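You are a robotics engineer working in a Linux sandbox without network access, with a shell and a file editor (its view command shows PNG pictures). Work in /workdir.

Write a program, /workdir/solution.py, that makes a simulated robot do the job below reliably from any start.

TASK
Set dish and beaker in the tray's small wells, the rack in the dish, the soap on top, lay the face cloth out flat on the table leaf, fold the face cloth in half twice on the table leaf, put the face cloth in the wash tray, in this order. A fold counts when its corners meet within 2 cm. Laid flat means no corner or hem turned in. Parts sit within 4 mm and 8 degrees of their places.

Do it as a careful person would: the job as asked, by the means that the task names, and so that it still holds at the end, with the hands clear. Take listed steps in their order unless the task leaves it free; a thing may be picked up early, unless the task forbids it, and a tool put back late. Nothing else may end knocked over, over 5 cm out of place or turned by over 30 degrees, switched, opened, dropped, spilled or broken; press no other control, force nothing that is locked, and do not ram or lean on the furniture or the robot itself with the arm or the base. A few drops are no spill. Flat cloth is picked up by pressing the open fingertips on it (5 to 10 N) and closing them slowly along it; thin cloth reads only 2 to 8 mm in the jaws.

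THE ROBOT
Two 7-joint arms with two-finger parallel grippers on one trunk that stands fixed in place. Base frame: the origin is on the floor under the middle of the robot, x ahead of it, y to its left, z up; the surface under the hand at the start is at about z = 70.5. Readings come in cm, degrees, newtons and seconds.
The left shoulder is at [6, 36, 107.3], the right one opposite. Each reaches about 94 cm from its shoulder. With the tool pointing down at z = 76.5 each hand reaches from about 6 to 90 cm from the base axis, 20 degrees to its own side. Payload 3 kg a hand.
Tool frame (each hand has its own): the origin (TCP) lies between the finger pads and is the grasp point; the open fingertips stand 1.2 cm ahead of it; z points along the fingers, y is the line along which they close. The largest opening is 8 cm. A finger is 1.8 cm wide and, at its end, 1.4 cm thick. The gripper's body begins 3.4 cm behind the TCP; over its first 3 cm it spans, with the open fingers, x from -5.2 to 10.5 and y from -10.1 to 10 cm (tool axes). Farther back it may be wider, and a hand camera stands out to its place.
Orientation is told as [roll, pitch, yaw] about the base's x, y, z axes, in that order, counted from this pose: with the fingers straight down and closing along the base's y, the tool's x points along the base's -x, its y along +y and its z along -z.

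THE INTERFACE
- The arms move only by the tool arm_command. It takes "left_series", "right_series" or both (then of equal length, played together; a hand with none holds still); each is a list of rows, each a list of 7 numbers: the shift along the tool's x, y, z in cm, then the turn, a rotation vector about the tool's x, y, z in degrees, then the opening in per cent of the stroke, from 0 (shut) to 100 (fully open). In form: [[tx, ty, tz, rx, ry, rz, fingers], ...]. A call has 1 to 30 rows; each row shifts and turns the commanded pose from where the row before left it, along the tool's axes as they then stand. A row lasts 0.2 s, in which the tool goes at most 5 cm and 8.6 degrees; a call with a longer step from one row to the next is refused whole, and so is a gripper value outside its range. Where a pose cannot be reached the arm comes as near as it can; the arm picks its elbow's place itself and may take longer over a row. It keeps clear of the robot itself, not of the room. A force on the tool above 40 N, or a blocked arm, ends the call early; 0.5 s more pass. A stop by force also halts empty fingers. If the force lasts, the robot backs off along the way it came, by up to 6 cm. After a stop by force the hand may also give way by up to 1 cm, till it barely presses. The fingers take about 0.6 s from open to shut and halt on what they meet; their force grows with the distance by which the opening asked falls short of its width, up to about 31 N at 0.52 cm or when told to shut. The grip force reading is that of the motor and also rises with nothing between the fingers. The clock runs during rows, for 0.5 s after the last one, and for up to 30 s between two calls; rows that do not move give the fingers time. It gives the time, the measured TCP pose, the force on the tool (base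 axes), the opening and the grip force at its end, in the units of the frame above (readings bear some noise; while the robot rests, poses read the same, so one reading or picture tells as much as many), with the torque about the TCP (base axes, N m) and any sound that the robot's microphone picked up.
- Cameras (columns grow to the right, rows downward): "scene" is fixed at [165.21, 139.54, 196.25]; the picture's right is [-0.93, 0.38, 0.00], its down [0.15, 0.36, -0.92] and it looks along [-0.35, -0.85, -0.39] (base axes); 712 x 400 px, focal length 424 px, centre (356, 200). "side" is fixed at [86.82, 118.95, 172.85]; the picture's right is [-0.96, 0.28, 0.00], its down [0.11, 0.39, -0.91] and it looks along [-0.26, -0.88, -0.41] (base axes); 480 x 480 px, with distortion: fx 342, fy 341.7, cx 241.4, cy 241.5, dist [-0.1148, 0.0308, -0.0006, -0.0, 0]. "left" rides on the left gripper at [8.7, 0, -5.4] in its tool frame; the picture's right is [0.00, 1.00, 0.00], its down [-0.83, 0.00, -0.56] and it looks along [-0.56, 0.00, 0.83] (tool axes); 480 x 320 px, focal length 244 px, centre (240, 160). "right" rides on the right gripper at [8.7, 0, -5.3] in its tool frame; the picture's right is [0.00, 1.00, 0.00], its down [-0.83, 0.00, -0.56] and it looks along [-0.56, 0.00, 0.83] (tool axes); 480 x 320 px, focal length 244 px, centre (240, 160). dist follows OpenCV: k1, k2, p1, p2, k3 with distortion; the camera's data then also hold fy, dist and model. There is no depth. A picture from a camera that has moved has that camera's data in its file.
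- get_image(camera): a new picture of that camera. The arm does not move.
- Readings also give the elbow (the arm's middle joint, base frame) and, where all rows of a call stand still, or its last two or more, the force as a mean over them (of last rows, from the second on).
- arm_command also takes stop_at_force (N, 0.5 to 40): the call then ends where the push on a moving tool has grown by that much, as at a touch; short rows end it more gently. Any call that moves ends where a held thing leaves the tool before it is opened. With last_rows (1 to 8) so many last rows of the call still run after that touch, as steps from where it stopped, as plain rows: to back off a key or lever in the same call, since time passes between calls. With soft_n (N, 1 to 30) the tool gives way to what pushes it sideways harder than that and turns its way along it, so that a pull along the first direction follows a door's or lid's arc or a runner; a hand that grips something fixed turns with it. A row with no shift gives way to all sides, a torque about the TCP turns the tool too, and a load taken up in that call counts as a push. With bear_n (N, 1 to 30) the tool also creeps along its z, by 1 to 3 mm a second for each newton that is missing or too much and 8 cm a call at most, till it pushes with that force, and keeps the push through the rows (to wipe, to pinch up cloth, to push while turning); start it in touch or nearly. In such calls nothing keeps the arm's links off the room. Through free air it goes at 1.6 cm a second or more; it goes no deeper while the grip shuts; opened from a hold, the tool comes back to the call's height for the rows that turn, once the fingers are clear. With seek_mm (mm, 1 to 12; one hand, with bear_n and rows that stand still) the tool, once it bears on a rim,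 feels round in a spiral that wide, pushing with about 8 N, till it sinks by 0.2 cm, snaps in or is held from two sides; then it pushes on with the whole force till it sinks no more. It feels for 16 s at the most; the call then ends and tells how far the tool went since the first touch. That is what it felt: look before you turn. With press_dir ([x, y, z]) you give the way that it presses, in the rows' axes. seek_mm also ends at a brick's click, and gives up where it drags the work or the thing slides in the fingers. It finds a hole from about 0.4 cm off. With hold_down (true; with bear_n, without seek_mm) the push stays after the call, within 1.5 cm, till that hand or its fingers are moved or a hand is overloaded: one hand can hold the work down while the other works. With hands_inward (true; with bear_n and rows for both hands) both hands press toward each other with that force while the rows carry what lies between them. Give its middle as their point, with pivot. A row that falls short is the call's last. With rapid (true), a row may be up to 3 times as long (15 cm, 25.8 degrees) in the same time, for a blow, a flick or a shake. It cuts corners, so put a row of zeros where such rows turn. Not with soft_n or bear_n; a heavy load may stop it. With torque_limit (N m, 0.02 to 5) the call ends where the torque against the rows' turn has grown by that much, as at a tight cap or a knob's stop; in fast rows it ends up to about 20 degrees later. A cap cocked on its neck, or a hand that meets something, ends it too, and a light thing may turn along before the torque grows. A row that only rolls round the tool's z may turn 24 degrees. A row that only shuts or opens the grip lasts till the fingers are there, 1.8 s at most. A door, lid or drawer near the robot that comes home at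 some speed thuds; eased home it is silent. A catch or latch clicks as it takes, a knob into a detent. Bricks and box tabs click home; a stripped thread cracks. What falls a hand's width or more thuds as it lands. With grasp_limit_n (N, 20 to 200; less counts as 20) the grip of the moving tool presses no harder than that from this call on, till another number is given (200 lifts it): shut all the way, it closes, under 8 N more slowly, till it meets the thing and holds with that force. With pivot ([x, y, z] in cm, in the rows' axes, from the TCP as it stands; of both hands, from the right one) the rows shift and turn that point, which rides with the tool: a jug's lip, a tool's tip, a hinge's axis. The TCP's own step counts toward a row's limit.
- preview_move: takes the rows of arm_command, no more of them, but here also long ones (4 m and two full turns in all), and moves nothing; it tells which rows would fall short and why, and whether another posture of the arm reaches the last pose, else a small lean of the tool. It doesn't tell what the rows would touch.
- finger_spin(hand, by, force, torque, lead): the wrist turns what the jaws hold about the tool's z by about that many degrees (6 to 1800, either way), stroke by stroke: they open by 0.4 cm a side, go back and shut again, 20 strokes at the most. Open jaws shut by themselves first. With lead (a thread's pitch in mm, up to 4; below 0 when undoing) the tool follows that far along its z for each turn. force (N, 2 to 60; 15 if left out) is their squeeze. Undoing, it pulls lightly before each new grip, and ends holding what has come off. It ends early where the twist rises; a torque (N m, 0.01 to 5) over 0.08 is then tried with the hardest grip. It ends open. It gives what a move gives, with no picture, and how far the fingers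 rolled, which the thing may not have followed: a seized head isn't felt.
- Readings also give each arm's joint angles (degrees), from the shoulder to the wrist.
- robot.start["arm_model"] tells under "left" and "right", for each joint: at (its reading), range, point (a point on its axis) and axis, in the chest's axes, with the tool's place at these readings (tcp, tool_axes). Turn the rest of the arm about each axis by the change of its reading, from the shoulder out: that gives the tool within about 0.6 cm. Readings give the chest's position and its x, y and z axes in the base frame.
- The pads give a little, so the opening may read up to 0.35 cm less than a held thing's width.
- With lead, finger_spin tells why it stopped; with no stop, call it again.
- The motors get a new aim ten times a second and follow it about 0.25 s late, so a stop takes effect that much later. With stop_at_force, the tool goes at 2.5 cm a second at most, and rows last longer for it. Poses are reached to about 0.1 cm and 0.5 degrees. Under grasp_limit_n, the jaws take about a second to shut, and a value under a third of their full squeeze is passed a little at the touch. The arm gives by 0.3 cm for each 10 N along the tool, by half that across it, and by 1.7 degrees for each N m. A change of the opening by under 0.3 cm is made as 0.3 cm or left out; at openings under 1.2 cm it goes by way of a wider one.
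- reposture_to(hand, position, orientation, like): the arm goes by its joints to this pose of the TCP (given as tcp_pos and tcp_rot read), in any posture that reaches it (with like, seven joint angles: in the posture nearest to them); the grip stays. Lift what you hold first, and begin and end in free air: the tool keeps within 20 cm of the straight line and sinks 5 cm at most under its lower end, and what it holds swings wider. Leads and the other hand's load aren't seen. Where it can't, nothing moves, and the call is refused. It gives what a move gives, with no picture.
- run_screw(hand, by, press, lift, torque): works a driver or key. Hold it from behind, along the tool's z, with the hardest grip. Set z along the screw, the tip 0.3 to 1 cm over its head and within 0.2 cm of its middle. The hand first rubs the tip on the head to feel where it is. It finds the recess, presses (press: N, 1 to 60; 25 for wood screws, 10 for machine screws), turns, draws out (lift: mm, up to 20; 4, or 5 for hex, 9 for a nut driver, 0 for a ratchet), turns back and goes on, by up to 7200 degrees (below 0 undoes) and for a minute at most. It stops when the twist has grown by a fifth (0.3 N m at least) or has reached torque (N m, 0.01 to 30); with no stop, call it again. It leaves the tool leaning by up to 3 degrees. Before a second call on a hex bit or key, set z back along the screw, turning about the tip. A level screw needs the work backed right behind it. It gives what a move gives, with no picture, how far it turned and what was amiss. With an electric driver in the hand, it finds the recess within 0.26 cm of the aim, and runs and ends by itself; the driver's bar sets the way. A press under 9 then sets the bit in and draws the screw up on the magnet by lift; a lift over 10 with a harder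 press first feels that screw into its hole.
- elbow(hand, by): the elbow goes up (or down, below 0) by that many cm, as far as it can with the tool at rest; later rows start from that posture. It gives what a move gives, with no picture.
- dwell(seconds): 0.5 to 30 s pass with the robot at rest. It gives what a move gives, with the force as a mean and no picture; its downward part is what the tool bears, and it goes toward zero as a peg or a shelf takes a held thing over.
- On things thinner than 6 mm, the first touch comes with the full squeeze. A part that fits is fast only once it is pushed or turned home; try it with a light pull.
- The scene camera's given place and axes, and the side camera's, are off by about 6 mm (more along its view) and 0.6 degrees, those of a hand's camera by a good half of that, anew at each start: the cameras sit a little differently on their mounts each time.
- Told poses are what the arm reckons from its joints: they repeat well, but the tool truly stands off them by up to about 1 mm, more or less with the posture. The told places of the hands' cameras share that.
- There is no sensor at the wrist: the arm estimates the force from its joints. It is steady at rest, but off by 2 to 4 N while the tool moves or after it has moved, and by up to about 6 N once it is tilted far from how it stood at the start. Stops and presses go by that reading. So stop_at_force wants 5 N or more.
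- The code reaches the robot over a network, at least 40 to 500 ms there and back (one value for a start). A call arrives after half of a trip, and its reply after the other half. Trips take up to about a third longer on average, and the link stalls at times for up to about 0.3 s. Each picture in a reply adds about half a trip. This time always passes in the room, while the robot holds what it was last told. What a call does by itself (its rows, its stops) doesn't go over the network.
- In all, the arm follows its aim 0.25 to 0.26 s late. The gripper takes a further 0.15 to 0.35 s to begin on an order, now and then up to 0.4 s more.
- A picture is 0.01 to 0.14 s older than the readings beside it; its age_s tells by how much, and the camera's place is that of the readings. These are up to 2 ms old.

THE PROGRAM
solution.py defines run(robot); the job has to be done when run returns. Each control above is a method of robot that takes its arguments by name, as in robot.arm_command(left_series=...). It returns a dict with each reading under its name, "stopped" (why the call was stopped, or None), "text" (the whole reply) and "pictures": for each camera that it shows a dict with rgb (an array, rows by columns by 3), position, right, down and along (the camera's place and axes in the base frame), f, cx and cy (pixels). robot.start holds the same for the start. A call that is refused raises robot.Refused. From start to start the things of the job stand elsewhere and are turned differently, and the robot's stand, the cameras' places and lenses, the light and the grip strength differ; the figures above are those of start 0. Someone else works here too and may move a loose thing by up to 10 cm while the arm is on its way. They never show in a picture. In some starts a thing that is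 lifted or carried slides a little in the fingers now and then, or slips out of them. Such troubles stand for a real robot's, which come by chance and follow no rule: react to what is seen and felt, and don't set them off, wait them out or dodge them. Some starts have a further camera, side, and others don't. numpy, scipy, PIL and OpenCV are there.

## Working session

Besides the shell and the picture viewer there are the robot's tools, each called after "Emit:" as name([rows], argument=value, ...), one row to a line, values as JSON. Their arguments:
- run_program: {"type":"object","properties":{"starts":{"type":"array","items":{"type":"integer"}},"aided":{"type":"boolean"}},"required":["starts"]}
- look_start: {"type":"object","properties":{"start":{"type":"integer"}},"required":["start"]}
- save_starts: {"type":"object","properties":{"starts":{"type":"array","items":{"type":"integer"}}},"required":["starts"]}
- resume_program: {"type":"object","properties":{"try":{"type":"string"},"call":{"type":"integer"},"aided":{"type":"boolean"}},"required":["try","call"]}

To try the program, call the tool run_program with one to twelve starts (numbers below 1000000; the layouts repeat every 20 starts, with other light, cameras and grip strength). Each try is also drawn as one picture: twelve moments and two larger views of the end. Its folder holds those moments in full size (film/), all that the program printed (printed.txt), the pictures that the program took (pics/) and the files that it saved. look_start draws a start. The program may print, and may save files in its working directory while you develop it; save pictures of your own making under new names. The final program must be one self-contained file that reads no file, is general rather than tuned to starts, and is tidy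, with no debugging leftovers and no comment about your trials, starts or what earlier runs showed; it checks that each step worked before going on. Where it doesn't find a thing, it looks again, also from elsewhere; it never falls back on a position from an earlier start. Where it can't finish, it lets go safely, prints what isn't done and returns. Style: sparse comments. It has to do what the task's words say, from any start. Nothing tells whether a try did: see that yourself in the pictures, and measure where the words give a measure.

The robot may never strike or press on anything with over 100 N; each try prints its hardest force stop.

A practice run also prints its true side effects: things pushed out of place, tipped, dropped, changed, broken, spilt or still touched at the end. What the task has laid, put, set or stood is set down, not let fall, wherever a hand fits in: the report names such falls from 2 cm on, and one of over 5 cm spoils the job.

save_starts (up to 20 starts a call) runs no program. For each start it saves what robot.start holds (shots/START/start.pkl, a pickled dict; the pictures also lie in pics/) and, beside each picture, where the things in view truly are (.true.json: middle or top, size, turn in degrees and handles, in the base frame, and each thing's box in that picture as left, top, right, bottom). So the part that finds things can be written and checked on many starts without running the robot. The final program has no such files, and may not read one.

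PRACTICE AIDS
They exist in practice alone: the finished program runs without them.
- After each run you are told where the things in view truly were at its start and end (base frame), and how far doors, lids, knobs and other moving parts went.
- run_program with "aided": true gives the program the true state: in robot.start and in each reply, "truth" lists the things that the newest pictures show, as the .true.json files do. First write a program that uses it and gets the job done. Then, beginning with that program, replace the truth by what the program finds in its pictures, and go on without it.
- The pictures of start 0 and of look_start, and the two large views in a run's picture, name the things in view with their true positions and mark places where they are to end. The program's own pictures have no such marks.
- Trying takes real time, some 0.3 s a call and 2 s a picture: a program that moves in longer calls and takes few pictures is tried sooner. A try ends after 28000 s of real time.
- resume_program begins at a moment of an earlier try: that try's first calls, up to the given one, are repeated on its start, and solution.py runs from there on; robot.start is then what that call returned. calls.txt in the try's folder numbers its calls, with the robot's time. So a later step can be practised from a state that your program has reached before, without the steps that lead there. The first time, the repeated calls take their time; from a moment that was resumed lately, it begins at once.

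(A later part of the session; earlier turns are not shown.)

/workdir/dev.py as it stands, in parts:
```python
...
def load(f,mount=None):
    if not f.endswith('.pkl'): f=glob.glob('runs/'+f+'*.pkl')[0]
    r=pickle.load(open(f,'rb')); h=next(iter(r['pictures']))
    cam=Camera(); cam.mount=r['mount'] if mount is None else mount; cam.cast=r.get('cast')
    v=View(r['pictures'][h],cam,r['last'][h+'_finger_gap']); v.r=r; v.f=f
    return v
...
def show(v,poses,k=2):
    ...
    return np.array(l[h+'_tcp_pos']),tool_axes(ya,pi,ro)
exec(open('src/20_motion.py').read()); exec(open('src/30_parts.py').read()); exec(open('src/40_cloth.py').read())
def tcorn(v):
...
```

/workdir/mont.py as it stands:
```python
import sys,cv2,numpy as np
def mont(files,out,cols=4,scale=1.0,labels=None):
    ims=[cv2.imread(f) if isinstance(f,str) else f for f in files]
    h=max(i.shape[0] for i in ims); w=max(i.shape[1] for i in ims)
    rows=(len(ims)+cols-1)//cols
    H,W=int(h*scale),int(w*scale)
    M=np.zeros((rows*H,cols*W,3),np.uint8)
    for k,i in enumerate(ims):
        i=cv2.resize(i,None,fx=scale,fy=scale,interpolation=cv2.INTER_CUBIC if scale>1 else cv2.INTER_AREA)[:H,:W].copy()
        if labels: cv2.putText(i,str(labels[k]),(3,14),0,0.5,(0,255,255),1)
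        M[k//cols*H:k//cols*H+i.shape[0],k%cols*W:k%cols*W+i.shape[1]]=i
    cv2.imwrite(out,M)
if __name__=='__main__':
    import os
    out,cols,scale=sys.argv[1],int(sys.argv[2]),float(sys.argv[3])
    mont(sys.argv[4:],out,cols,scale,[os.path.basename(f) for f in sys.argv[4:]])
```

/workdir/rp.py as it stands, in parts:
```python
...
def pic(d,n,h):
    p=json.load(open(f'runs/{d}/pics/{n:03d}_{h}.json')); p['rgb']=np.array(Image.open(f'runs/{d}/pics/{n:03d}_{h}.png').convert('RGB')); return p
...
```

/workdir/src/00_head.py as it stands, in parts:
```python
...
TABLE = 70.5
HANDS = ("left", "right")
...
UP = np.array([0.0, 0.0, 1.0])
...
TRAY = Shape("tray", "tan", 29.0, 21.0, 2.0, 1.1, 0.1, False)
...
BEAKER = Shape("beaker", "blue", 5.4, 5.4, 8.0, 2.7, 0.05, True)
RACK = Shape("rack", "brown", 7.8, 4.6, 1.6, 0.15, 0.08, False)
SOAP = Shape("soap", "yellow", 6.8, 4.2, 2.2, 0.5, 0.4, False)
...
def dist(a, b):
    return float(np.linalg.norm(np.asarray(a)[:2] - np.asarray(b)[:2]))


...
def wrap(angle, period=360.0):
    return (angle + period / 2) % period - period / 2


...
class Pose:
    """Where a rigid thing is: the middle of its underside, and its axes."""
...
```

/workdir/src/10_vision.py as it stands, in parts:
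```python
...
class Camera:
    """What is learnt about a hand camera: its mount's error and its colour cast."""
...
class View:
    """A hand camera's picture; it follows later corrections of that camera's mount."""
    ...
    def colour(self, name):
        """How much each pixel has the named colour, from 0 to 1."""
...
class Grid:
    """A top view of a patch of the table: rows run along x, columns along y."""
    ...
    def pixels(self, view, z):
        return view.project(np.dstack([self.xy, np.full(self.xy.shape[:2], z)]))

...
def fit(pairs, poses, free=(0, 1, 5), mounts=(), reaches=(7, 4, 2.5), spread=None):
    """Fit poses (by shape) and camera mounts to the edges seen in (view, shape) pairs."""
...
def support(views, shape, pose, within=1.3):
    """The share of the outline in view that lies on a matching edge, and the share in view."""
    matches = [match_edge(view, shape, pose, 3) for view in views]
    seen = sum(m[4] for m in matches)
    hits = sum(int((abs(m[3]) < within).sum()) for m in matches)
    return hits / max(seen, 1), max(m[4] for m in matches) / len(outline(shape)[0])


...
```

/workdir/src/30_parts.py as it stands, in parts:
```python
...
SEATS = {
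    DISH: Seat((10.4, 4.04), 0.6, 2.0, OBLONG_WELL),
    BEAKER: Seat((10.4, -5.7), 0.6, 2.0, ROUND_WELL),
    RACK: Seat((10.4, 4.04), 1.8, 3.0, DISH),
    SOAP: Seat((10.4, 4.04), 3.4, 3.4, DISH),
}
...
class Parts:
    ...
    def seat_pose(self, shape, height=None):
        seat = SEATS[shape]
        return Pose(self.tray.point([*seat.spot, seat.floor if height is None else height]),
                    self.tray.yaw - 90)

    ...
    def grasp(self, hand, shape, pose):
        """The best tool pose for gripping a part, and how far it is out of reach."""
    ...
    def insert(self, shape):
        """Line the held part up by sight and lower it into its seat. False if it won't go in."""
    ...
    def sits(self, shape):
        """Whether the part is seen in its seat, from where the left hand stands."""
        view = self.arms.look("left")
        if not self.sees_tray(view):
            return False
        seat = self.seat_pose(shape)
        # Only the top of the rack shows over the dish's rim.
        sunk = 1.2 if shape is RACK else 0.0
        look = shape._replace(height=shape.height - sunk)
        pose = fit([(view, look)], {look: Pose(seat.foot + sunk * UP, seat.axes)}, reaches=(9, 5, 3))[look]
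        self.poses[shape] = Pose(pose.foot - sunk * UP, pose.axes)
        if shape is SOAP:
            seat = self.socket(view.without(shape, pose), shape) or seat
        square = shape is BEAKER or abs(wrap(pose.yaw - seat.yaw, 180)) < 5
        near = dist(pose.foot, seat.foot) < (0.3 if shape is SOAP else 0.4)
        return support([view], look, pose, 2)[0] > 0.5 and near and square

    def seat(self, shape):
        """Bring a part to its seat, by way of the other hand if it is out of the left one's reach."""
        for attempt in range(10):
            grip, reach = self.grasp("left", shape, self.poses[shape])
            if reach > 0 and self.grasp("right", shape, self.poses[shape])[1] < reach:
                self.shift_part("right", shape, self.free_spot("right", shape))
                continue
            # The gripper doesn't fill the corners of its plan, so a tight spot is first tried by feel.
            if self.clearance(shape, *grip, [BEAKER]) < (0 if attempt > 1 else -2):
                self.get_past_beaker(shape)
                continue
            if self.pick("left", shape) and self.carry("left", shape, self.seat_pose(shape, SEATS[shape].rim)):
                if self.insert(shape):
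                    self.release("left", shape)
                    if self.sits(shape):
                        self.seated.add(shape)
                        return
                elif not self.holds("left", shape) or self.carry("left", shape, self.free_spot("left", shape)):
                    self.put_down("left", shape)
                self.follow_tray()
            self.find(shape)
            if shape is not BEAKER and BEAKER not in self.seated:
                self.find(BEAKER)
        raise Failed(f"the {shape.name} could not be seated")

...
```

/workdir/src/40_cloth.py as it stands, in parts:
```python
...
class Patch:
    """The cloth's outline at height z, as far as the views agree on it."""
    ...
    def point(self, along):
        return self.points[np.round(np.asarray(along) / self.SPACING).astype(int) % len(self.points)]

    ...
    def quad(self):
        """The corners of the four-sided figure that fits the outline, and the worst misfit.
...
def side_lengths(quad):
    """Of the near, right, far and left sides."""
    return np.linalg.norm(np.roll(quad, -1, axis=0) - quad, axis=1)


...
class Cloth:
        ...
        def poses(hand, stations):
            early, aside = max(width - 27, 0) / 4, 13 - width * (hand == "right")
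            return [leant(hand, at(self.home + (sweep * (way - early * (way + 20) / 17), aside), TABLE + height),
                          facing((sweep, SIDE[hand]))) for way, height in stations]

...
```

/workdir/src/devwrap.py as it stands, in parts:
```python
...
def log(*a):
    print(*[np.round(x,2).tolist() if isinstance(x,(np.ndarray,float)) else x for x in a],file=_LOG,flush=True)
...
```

```bash
cd /workdir; sed -n 290,318p src/40_cloth.py; cat > /tmp/a.py <<'E'
exec(open('dev.py').read())
import sys
ims=[]
for f in ['059_start220/L027','057_start220/']:
    try:
        v=load(f)
    except Exception as e:
        print(f,e); continue
    tray=Pose((59.6,31.53,70.5),-0.3)
    tray = fit([(v, TRAY)], {TRAY: tray}, spread=(0.5, 0.5, 1, 1, 1, 0.1), reaches=(14, 7, 3))[TRAY]
    print('tray',tray.foot,tray.yaw,support([v],TRAY,tray,2.5))
    seat=Pose(tray.point([10.4,4.04,1.8]),tray.yaw-90)
    sunk=1.2; look=RACK._replace(height=RACK.height-sunk)
    pose = fit([(v, look)], {look: Pose(seat.foot + sunk * UP, seat.axes)}, reaches=(9, 5, 3))[look]
    print(pose.foot-seat.foot,pose.yaw,support([v],look,pose,2))
    cv2.imwrite('/tmp/a.png',np.vstack([show(v,{look:pose}),cv2.resize((v.colour('brown')*255).astype(np.uint8),None,fx=2,fy=2)[...,None].repeat(3,2)]))
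E
python3 /tmp/a.py; grep -h "sits rack" runs/0[45]*/log.txt | awk '{print $3}' | sort | uniq -c
```

```text
                if arms.grip({hand: 0 for hand in grips}, rows=3, bear_n=7):
                    break
            if all(arms.gap(hand) > pinch.thickness for hand in grips):
                return True
            # Opening the way they closed, the fingers smooth out what they have gathered.
            arms.grip({hand: pinch.opening for hand in grips}, rows=8,
                      drift={hand: -way for hand, way in drift.items()}, bear_n=7)
        self.let_go(grips, pinch)
        return False

    def take_corners(self, corners, inward, pinch, grip=corner_grip):
        """Pinch a corner with each of the hands named, after a close look at it."""
        if not self.hover({hand: grip(hand, corner, pinch) for hand, corner in corners.items()}, pinch):
            return False
        grips = {}
        for hand, corner in corners.items():
            patch = self.close_up(hand, corner.tip)
            if patch.area < 10:
                return False
            nearest = patch.corner_at(patch.along[np.linalg.norm(patch.points - corner.tip, axis=1).argmin()])
            seen = min(patch.corners() + [nearest], key=lambda c: dist(c.tip, corner.tip) + 1.5 * (c is nearest))
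            if dist(seen.tip, corner.tip) > 2 or seen.outward @ corner.outward < 0.7:
                return False
            grips[hand] = grip(hand, seen, pinch)
        return self.pinch(grips, pinch, inward)

    def seize(self, corners, inward, pinch):
        """Take corners; after a miss, once more with a wider pinch."""
        return any(self.take_corners(corners, inward, widened(pinch, extra)) for extra in (0, 0.7))
tray [59.55537218 31.57691737 70.5       ] -0.2691884304847559 (0.8235294117647058, 0.3541666666666667)
[ 0.04392788 -0.1950462   1.2       ] -90.49971434193655 (0.38571428571428573, 1.0)
057_start220/ list index out of range
      1 False
     57 True
```

View /tmp/a.png

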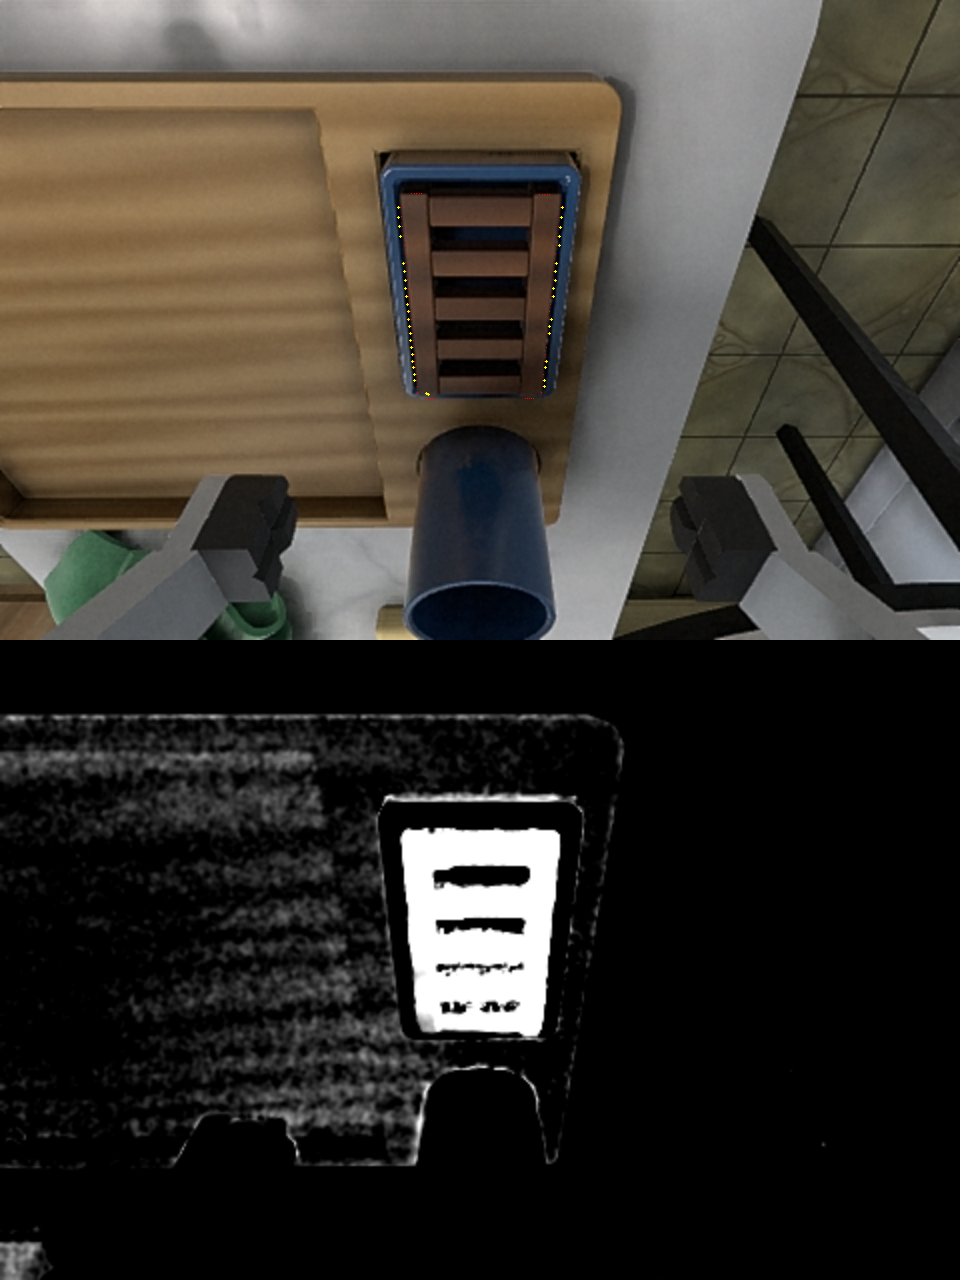

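```bash
cd /workdir; cat > /tmp/a.py <<'E'
exec(open('dev.py').read())
import re,os
for lg in sorted(glob.glob('runs/0[45]*/log.txt')):
    L=open(lg).read().split('\n'); tray=None;look=None
    for l in L:
        m=re.match(r"survey \('tray', \[([-\d.]+), ([-\d.]+), 70.5\], ([-\d.]+)\)",l)
        if m: tray=Pose((float(m[1]),float(m[2]),70.5),float(m[3]))
        m=re.match(r'look (\d+)',l)
        if m: look=int(m[1])
        m=re.match(r'sits (\w+) (\w+)',l)
        if m and tray is not None:
            sh={s.name:s for s in SEATS}[m[1]]
            fs=glob.glob(os.path.dirname(lg)+'/L%03d*.pkl'%look)
            if not fs: continue
            v=load(fs[0])
            t = fit([(v, TRAY)], {TRAY: tray}, spread=(0.5, 0.5, 1, 1, 1, 0.1), reaches=(14, 7, 3))[TRAY]
            seat=Pose(t.point([*SEATS[sh].spot,SEATS[sh].floor]),t.yaw-90)
            sunk=1.2*(sh is RACK); lk=sh._replace(height=sh.height-sunk)
            pose = fit([(v, lk)], {lk: Pose(seat.foot + sunk * UP, seat.axes)}, reaches=(9, 5, 3))[lk]
            print(sh.name,m[2],lg.split('/')[1],'%.2f %.2f %.2f d %.2f'%(support([v],TRAY,t,2.5)[0],support([v],lk,pose,2)[0],support([v],lk,pose,3)[0],dist(pose.foot,seat.foot)))
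E
python3 /tmp/a.py > /tmp/sits.txt; for n in dish beaker rack soap; do echo $n; grep ^$n /tmp/sits.txt | sort -k5 -n | head -8; grep -c ^$n /tmp/sits.txt; done; grep False /tmp/sits.txt; sort -k4 -n /tmp/sits.txt | head -5
```

```text
dish
dish True 045_start51 1.00 0.59 0.62 d 0.70
dish True 052_start138 1.00 0.87 0.88 d 0.14
dish True 047_start61 1.00 0.89 0.90 d 0.10
dish True 059_start227 1.00 0.89 0.90 d 0.02
dish True 045_start40 1.00 0.90 0.93 d 0.08
dish True 045_start41 1.00 0.90 0.98 d 0.07
dish True 045_start50 1.00 0.90 0.94 d 0.05
dish True 052_start118 1.00 0.90 0.96 d 0.05
59
beaker
beaker True 059_start226 0.35 0.00 0.00 d 0.00
beaker True 059_start226 0.35 0.00 0.00 d 0.00
beaker True 047_start72 0.79 0.88 0.88 d 0.07
beaker True 045_start42 0.82 0.92 0.92 d 0.01
beaker True 047_start72 0.79 0.93 0.93 d 0.09
beaker True 059_start227 0.78 0.93 0.93 d 0.11
beaker True 059_start237 0.81 0.93 0.93 d 0.05
beaker True 045_start41 0.82 0.97 0.97 d 0.07
105
rack
rack True 059_start226 1.00 0.07 0.07 d 0.62
rack False 059_start220 0.82 0.39 0.91 d 0.20
rack True 047_start71 0.82 0.54 0.99 d 0.14
rack True 045_start41 0.82 0.56 1.00 d 0.12
rack True 047_start72 0.82 0.56 0.97 d 0.19
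rack True 047_start74 0.83 0.60 1.00 d 0.11
rack True 045_start43 0.83 0.61 0.97 d 0.23
rack True 047_start69 0.83 0.61 0.99 d 0.10
58
soap
soap True 059_start226 1.00 0.00 0.00 d 0.00
soap True 059_start226 1.00 0.05 0.05 d 0.11
soap True 046_start55 0.83 0.92 0.92 d 0.12
soap True 046_start59 0.83 0.94 0.94 d 0.16
soap True 046_start64 0.83 0.94 0.94 d 0.12
soap True 047_start75 0.83 0.94 0.94 d 0.17
soap True 045_start41 0.82 0.95 0.95 d 0.15
soap True 046_start73 0.83 0.95 0.95 d 0.09
104
rack False 059_start220 0.82 0.39 0.91 d 0.20
beaker True 059_start226 0.35 0.00 0.00 d 0.00
beaker True 059_start226 0.35 0.00 0.00 d 0.00
beaker True 047_start76 0.77 0.98 0.98 d 0.04
beaker True 047_start76 0.77 0.98 0.98 d 0.04
beaker True 052_start115 0.78 1.00 1.00 d 0.01
```

```bash
cd /workdir; python3 - <<'E'
p='src/30_parts.py'; s=open(p).read()
old='''        square = shape is BEAKER or abs(wrap(pose.yaw - seat.yaw, 180)) < 5
        near = dist(pose.foot, seat.foot) < (0.3 if shape is SOAP else 0.4)
        return support([view], look, pose, 2)[0] > 0.5 and near and square
'''
new='''        return support([view], look, pose, 3)[0] > 0.6 and self.lies_at(shape, seat)

    def lies_at(self, shape, seat):
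        """Whether the part, as last seen, lies level and square at this pose."""
        pose = self.poses[shape]
        square = shape is BEAKER or abs(wrap(pose.yaw - seat.yaw, 180)) < 5
        level = pose.tilt < 6 and abs(pose.foot[2] - seat.foot[2]) < 0.5
        return square and level and dist(pose.foot, seat.foot) < (0.3 if shape is SOAP else 0.4)
'''
assert old in s; s=s.replace(old,new)
old='''        for attempt in range(10):
            grip, reach = self.grasp("left", shape, self.poses[shape])
'''
new='''        for attempt in range(10):
            # A part that has sunk into a well or the dish is held in its place by it.
            if shape is not SOAP and self.lies_at(shape, self.seat_pose(shape)):
                self.seated.add(shape)
                return
            grip, reach = self.grasp("left", shape, self.poses[shape])
'''
assert old in s; s=s.replace(old,new)
open(p,'w').write(s)
E
cat src/w4.py; cat ep.py; grep -h "variant\|VAR" runs/059_*/log.txt runs/059_*/printed.txt | head -70
```

```text
VAR=[('std',7,0,2.6,4.2),('10N',10,0,2.6,4.2),('tilt4',7,4,2.6,4.2),('in2.9',7,0,2.9,4.2),('tilt4in2.3',7,4,2.3,4.2)]
CUR=[None]; GAP=[0]
_send4=Arms.send
def send(self,rows,**o):
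    if CUR[0] and 'bear_n' in o: o['bear_n']=CUR[0][1]
    ok=_send4(self,rows,**o)
    if self.opening['right']==0: GAP[0]=self.gap('right')
    return ok
Arms.send=send
_pinch4=Cloth.pinch
def pinch(self,grips,p,inward):
    if CUR[0]: grips={h:(q,turn((1,0,0),-CUR[0][2])@ax) for h,(q,ax) in grips.items()}
    return _pinch4(self,grips,p,inward)
Cloth.pinch=pinch
_fa4=Cloth.fold_again
def fold_again(self,patch,extra):
    if not hasattr(self,'tested'):
        self.tested=True; k=int(self.arms.state['clock']*10)%5
        for n,v in enumerate((VAR[k:]+VAR[:k])[:4]):
            CUR[0]=v; GAP[0]=0; self.take_side('right',patch.quad()[0],Pinch(v[3],v[4],2,9)); CUR[0]=None
            log('#V',n,v[0],GAP[0])
        patch=self.overview(4)
    _fa4(self,patch,extra)
Cloth.fold_again=fold_again
CAP=32
import glob,re,ast,sys,numpy as np
rows=[]
for f in sorted(sum([glob.glob('runs/%s_*/log.txt'%r) for r in sys.argv[1:]],[])):
    L=open(f).read().split('\n')
    for i,l in enumerate(L):
        if l.startswith('## take_side'):
            nxt=[x for x in L[i:] if x.startswith('## fold_again') or x.startswith('## stow')]
            if not nxt or not nxt[0].startswith('## fold_again'): continue
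            j=max(k for k in range(i) if L[k].startswith('## overview'))
            ov=L[j]; q=np.array(ast.literal_eval(re.search(r'area \d+ (\[\[.*?\]\])',ov).group(1)))
            T=np.array(ast.literal_eval(ov.split('TRUE')[1].strip())[0])
            left=T[np.argsort(-T[:,1])[:2]]; left=left[np.argsort(left[:,2])]
            g=[re.search(r"\('r', (\[.*?\]), \[.*?\], (\[.*?\]), ([\d.]+)\)",x).groups() for x in L[j:i] if 'pinch-grip' in x]
            if not g: continue
            nx=[x for x in L[i:] if x.startswith('## overview')]
            if not nx: continue
            st=re.search(r'ruck.*stage (\w+)',nx[0]).group(0) if nx else '?'
            T2=np.array(ast.literal_eval(nx[0].split('TRUE')[1].strip())[0])[:,:2]; D=np.linalg.norm(T2[:,None]-T2,axis=2).max()
            p0=ast.literal_eval(g[0][0]); pe=ast.literal_eval(g[-1][0])
            mid=(q[0]+q[3])/2
            rows.append((float(g[-1][2]),f[5:-8].replace('start',''),l.split()[2][0],'open',g[0][2],'z %.2f %.2f'%(p0[2],pe[2]),'fz',*[ast.literal_eval(x[1])[2] for x in g],'inset %.2f'%(mid[1]-p0[1]),'bot %.1f top %.1f'%(left[0,1]-p0[1],left[1,1]-p0[1]),'cr %.1f'%(q[3,1]-p0[1]),'x%.0f'%p0[0],'D%.1f'%D,st))
for r in sorted(rows): print(*r)
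```

```bash
cd /workdir; for f in runs/059_*/log.txt; do echo -n "$f: "; grep -h '#V' $f | awk '{printf "%s=%s ",$3,$4}'; echo; done; python3 ep.py 045 046 047 052 059 | awk '{print $1,$2,$3,$(NF-4),$(NF-3),$(NF-2),$(NF-1),$NF}' | column -c 200 | head -50; grep -n "gap\|0\.[0-9]" runs/057_start220/calls.txt | head -5
```

```text
runs/059_start212/log.txt: tilt4=0.7 in2.9=0.9 tilt4in2.3=0.85 std=0.75 
runs/059_start214/log.txt: in2.9=0.47 tilt4in2.3=0.88 std=0.91 10N=1.04 
runs/059_start216/log.txt: in2.9=0.78 tilt4in2.3=0.78 std=0.8 10N=0.89 
runs/059_start218/log.txt: in2.9=0.78 tilt4in2.3=0.92 std=0.88 10N=0.97 
runs/059_start220/log.txt: 
runs/059_start222/log.txt: tilt4in2.3=0.75 std=0.77 10N=0.9 tilt4=0.78 
runs/059_start226/log.txt: in2.9=0.62 tilt4in2.3=0.9 std=1.01 10N=0.9 
runs/059_start227/log.txt: std=0.81 10N=0.81 tilt4=0.81 in2.9=0.78 
runs/059_start229/log.txt: 10N=0.74 tilt4=0.85 in2.9=0.81 tilt4in2.3=0.79 
runs/059_start230/log.txt: in2.9=0.81 tilt4in2.3=1.01 std=0.92 10N=0.97 
runs/059_start237/log.txt: std=0.81 10N=0.92 tilt4=0.9 in2.9=1.01 
runs/059_start238/log.txt: in2.9=0.6 tilt4in2.3=0.85 std=0.82 10N=0.75 
26:26 50.5 s arm_command
32:32 60.4 s arm_command
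33:33 60.5 s get_image
38:38 70.7 s arm_command
46:46 80.4 s arm_commandbash: column: command not found
```

```bash
cd /workdir; cat rp.py; cat ov2.py; ls runs/057_start229 runs/057_start229/pics | head -30; ls runs/057_start229/pics | grep png | tail -24; cat runs/057_start229/printed.txt | tail
```

```text
"""replay overviews of an unaided run: rp.py RUN_startN trayx trayy n1:layers n2 ..."""
from dev import *
import json,sys
from PIL import Image
def pic(d,n,h):
    p=json.load(open(f'runs/{d}/pics/{n:03d}_{h}.json')); p['rgb']=np.array(Image.open(f'runs/{d}/pics/{n:03d}_{h}.png').convert('RGB')); return p
class A: pass
def mk(tx,ty):
    pa=Parts(A()); pa.poses[TRAY]=Pose((tx,ty,TABLE),0.); pa.leaf_x=tx+1; return Cloth(A(),pa)
def patch(d,n,cl,layers=1):
    vs=[View(pic(d,n+k,h),Camera(),8.) for k,h in enumerate(HANDS)]
    return Patch(vs,cl.home-45,cl.home+45,TABLE+.3+(layers-1)*LAYER/2)
if __name__=='__main__':
    d=sys.argv[1]; cl=mk(float(sys.argv[2]),float(sys.argv[3]))
    for a in sys.argv[4:]:
        n,l=(list(map(int,a.split(':')))+[1])[:2]; p=patch(d,n,cl,l); q,m=p.quad()
        print(n,'area %d'%p.area,q.round(1).tolist(),side_lengths(q).round(1),'m%.1f r%.1f'%(m,p.rucked),cl.stage(p))
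        if l==1:
            for cl.crease_side in(1,-1):
                c,pr=cl.best_pair(p); print('   ',cl.crease_side,round(c,1),pr and {h:(x.tip.round(1).tolist(),round(heading(x.outward)),round(x.flaw,1)) for h,x in pr.items()})
import sys,glob,re,ast,numpy as np
r=lambda a:str(np.round(a,1).tolist()).replace(' ','')
rows=[]
Q=lambda l:np.array(ast.literal_eval(re.search(r'area \d+ (\[\[.*?\]\])',l).group(1)))
T=lambda l:np.array(ast.literal_eval(l.split('TRUE')[1].strip())[0])[:,:2]
for d in sorted(sum([glob.glob('runs/'+a+'*') for a in sys.argv[1:]],[])):
    O=[l for l in open(d+'/log.txt') if l.startswith('## overview')]; h=None
    for k,l in enumerate(O):
        if 'stage 0' in l: c0=T(l); m=c0.mean(0); idx=sorted(range(4),key=lambda k:(np.degrees(np.arctan2(*(c0[k]-m)[1::-1]))-90)%360); h=None
        if 'stage 1' in l: h=l
        elif h and 200<int(l.split()[4])<250 and 'stage 3' not in l:
            c=T(l)[idx]; D=np.linalg.norm(c[:,None]-c,axis=2).max(); s=np.linalg.norm(Q(l)-np.roll(Q(l),-1,0),axis=1)
            nx=O[k+1] if k+1<len(O) and 'stage 3' in O[k+1] else None
            D2=np.linalg.norm(T(nx)[:,None]-T(nx),axis=2).max() if nx else 0
            rows.append((D,'%s D%.1f>%.1f in%s out%s R%s dq1%s dq2%s bot%s s%s a%s %s'%(d[5:].replace('start',''),D,D2,r(c[3]-c[1]),r(c[0]-c[1]),r(c[2]-c[1]),r(Q(l)[1]-Q(h)[1]),r(Q(l)[2]-Q(h)[2]),r(c[1]-T(h)[idx][1]),r(s),l.split()[4],re.search(r'misfit.*stage \w',l).group(0).replace('misfit ','m').replace('ruck ','r').replace('stage ',''))))
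            if 'stage 2' in l: h=None
for _,x in sorted(rows): print(x)
runs/057_start229:
calls.txt
film
film.png
pics
printed.txt
solution.py

runs/057_start229/pics:
000_left.json
000_left.png
000_right.json
000_right.png
000_scene.json
000_scene.png
000_side.json
000_side.png
002_left.json
002_left.png
004_left.json
004_left.png
007_left.json
007_left.png
010_left.json
010_left.png
012_left.json
012_left.png
015_left.json
015_left.png
017_right.json
165_left.png
166_right.png
168_left.png
169_right.png
181_left.png
182_right.png
201_left.png
202_right.png
204_left.png
205_right.png
217_left.png
218_right.png
220_right.png
231_left.png
232_right.png
234_right.png
245_left.png
246_right.png
249_left.png
251_left.png
263_left.png
264_right.png
266_left.png
268_left.png
```

```bash
cd /workdir; cat > q2.py <<'E'
"""collect the quartered overviews of unaided runs"""
from rp import *
import os,re
out={}
for d in sorted(glob.glob('runs/048_*')+glob.glob('runs/053_*')+glob.glob('runs/057_*')):
    d=d[5:]
    ns=sorted(int(os.path.basename(f)[:-9]) for f in glob.glob(f'runs/{d}/pics/*_left.png'))
    pairs=[n for n in ns if n>0 and os.path.exists(f'runs/{d}/pics/{n+1:03d}_right.png')]
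    if len(pairs)<3: continue
    n=pairs[-2]
    vs=[View(pic(d,n+k,h),Camera(),8.) for k,h in enumerate(HANDS)]
    p=Patch(vs,(30,-50),(90,20),TABLE+.9); q,m=p.quad()
    print(d,n,'area %d'%p.area,side_lengths(q).round(1),'m%.1f r%.1f'%(m,p.rucked),flush=True)
    out[d]=(n,q)
pickle.dump(out,open('/tmp/q2.pkl','wb'))
E
python3 q2.py
```

```text
048_start100 242 area 232 [15.6 15.  14.8 15.2] m0.7 r1.7
048_start101 693 area 222 [15.5 14.6 14.6 14.4] m0.5 r1.6
048_start102 248 area 235 [16.5 14.4 15.2 14.8] m0.6 r1.5
048_start103 259 area 228 [15.8 14.5 14.5 15.1] m0.5 r0.4
048_start104 271 area 436 [29.7 14.1 29.7 14.9] m0.4 r0.0
048_start105 245 area 221 [15.6 14.1 14.8 14.6] m0.5 r0.0
048_start106 224 area 231 [16.  14.6 14.8 15. ] m0.7 r0.0
048_start107 230 area 217 [15.3 14.4 14.  14.8] m0.6 r0.8
048_start108 247 area 225 [15.3 14.7 14.6 15. ] m0.6 r0.2
048_start109 212 area 213 [14.6 14.5 14.1 14.6] m0.4 r1.1
048_start110 279 area 221 [15.5 14.4 14.3 14.8] m0.5 r0.9
048_start111 240 area 230 [15.9 14.7 14.8 14.8] m0.5 r0.0
053_start201 236 area 226 [15.9 14.5 14.7 14.7] m0.5 r0.7
053_start204 277 area 215 [15.2 14.5 13.9 14.7] m0.6 r0.1
053_start208 425 area 221 [15.1 14.7 14.5 14.9] m0.6 r0.6
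053_start211 525 area 230 [15.9 14.6 14.9 14.9] m0.5 r0.8
053_start212 192 area 229 [15.6 14.8 14.7 15. ] m0.5 r0.4
053_start213 236 area 234 [15.9 14.9 14.8 15.2] m0.8 r0.1
053_start214 233 area 227 [15.9 14.5 14.7 14.9] m0.8 r0.9
053_start215 404 area 387 [14.4 31.1 15.3 25.7] m4.7 r18.3
053_start216 268 area 231 [15.7 14.7 15.  15. ] m0.6 r0.0
053_start217 198 area 226 [15.5 14.6 14.6 15. ] m0.5 r0.3
053_start218 200 area 228 [15.2 15.1 14.7 15. ] m0.5 r0.0
053_start219 238 area 230 [15.7 14.9 14.5 15.1] m0.5 r0.8
057_start220 251 area 229 [15.3 15.  14.4 15.4] m0.6 r1.9
057_start222 190 area 225 [15.4 14.7 14.3 15.2] m0.6 r0.2
057_start223 226 area 231 [15.7 15.  14.9 15. ] m0.8 r0.0
057_start225 239 area 215 [15.  14.4 13.9 14.9] m0.4 r0.3
057_start226 207 area 228 [15.4 14.7 14.8 15.1] m0.6 r0.0
057_start227 204 area 223 [15.3 14.3 14.7 15. ] m0.6 r0.0
057_start229 245 area 225 [15.  15.3 14.5 15. ] m0.8 r0.2
057_start230 207 area 226 [15.3 14.6 14.9 15. ] m0.8 r0.0
057_start231 297 area 230 [15.9 15.1 14.8 14.6] m0.7 r0.0
057_start235 262 area 422 [29.4 13.9 29.1 14.7] m1.0 r0.0
057_start237 205 area 224 [15.1 14.8 14.4 15.2] m0.5 r0.0
057_start238 193 area 227 [15.7 14.7 14.6 15. ] m0.5 r0.0
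```

```bash
cd /workdir; cat > /tmp/b.py <<'E'
import sys; sys.path.insert(0,'/workdir')
from rp import *
Q=pickle.load(open('/tmp/q2.pkl','rb'))
ims=[]
for d in ['057_start229','057_start237','057_start220','053_start218','057_start222','057_start227']:
    n,q=Q[d]; m=q.mean(0)
    row=[]
    for k,h in enumerate(HANDS):
        v=View(pic(d,n+k,h),Camera(),8.)
        g=Grid(m-11,m+11,0.06)
        im=cv2.remap(v.image,g.pixels(v,TABLE+1.5).astype(np.float32),None,cv2.INTER_CUBIC)[::-1,::-1]
        l=im[...,1]; mid=np.median(l[120:250,120:250])
        im=np.clip(im[...,::-1]/mid*150,0,255).astype(np.uint8).copy()
        cv2.putText(im,d[9:]+h,(4,14),0,.5,(0,0,255))
        row.append(im)
    ims.append(np.hstack(row))
cv2.imwrite('/tmp/a.png',np.vstack([np.hstack(ims[k:k+2]) for k in (0,2,4)]))
E
python3 /tmp/b.py
```

```text
(no output)
```

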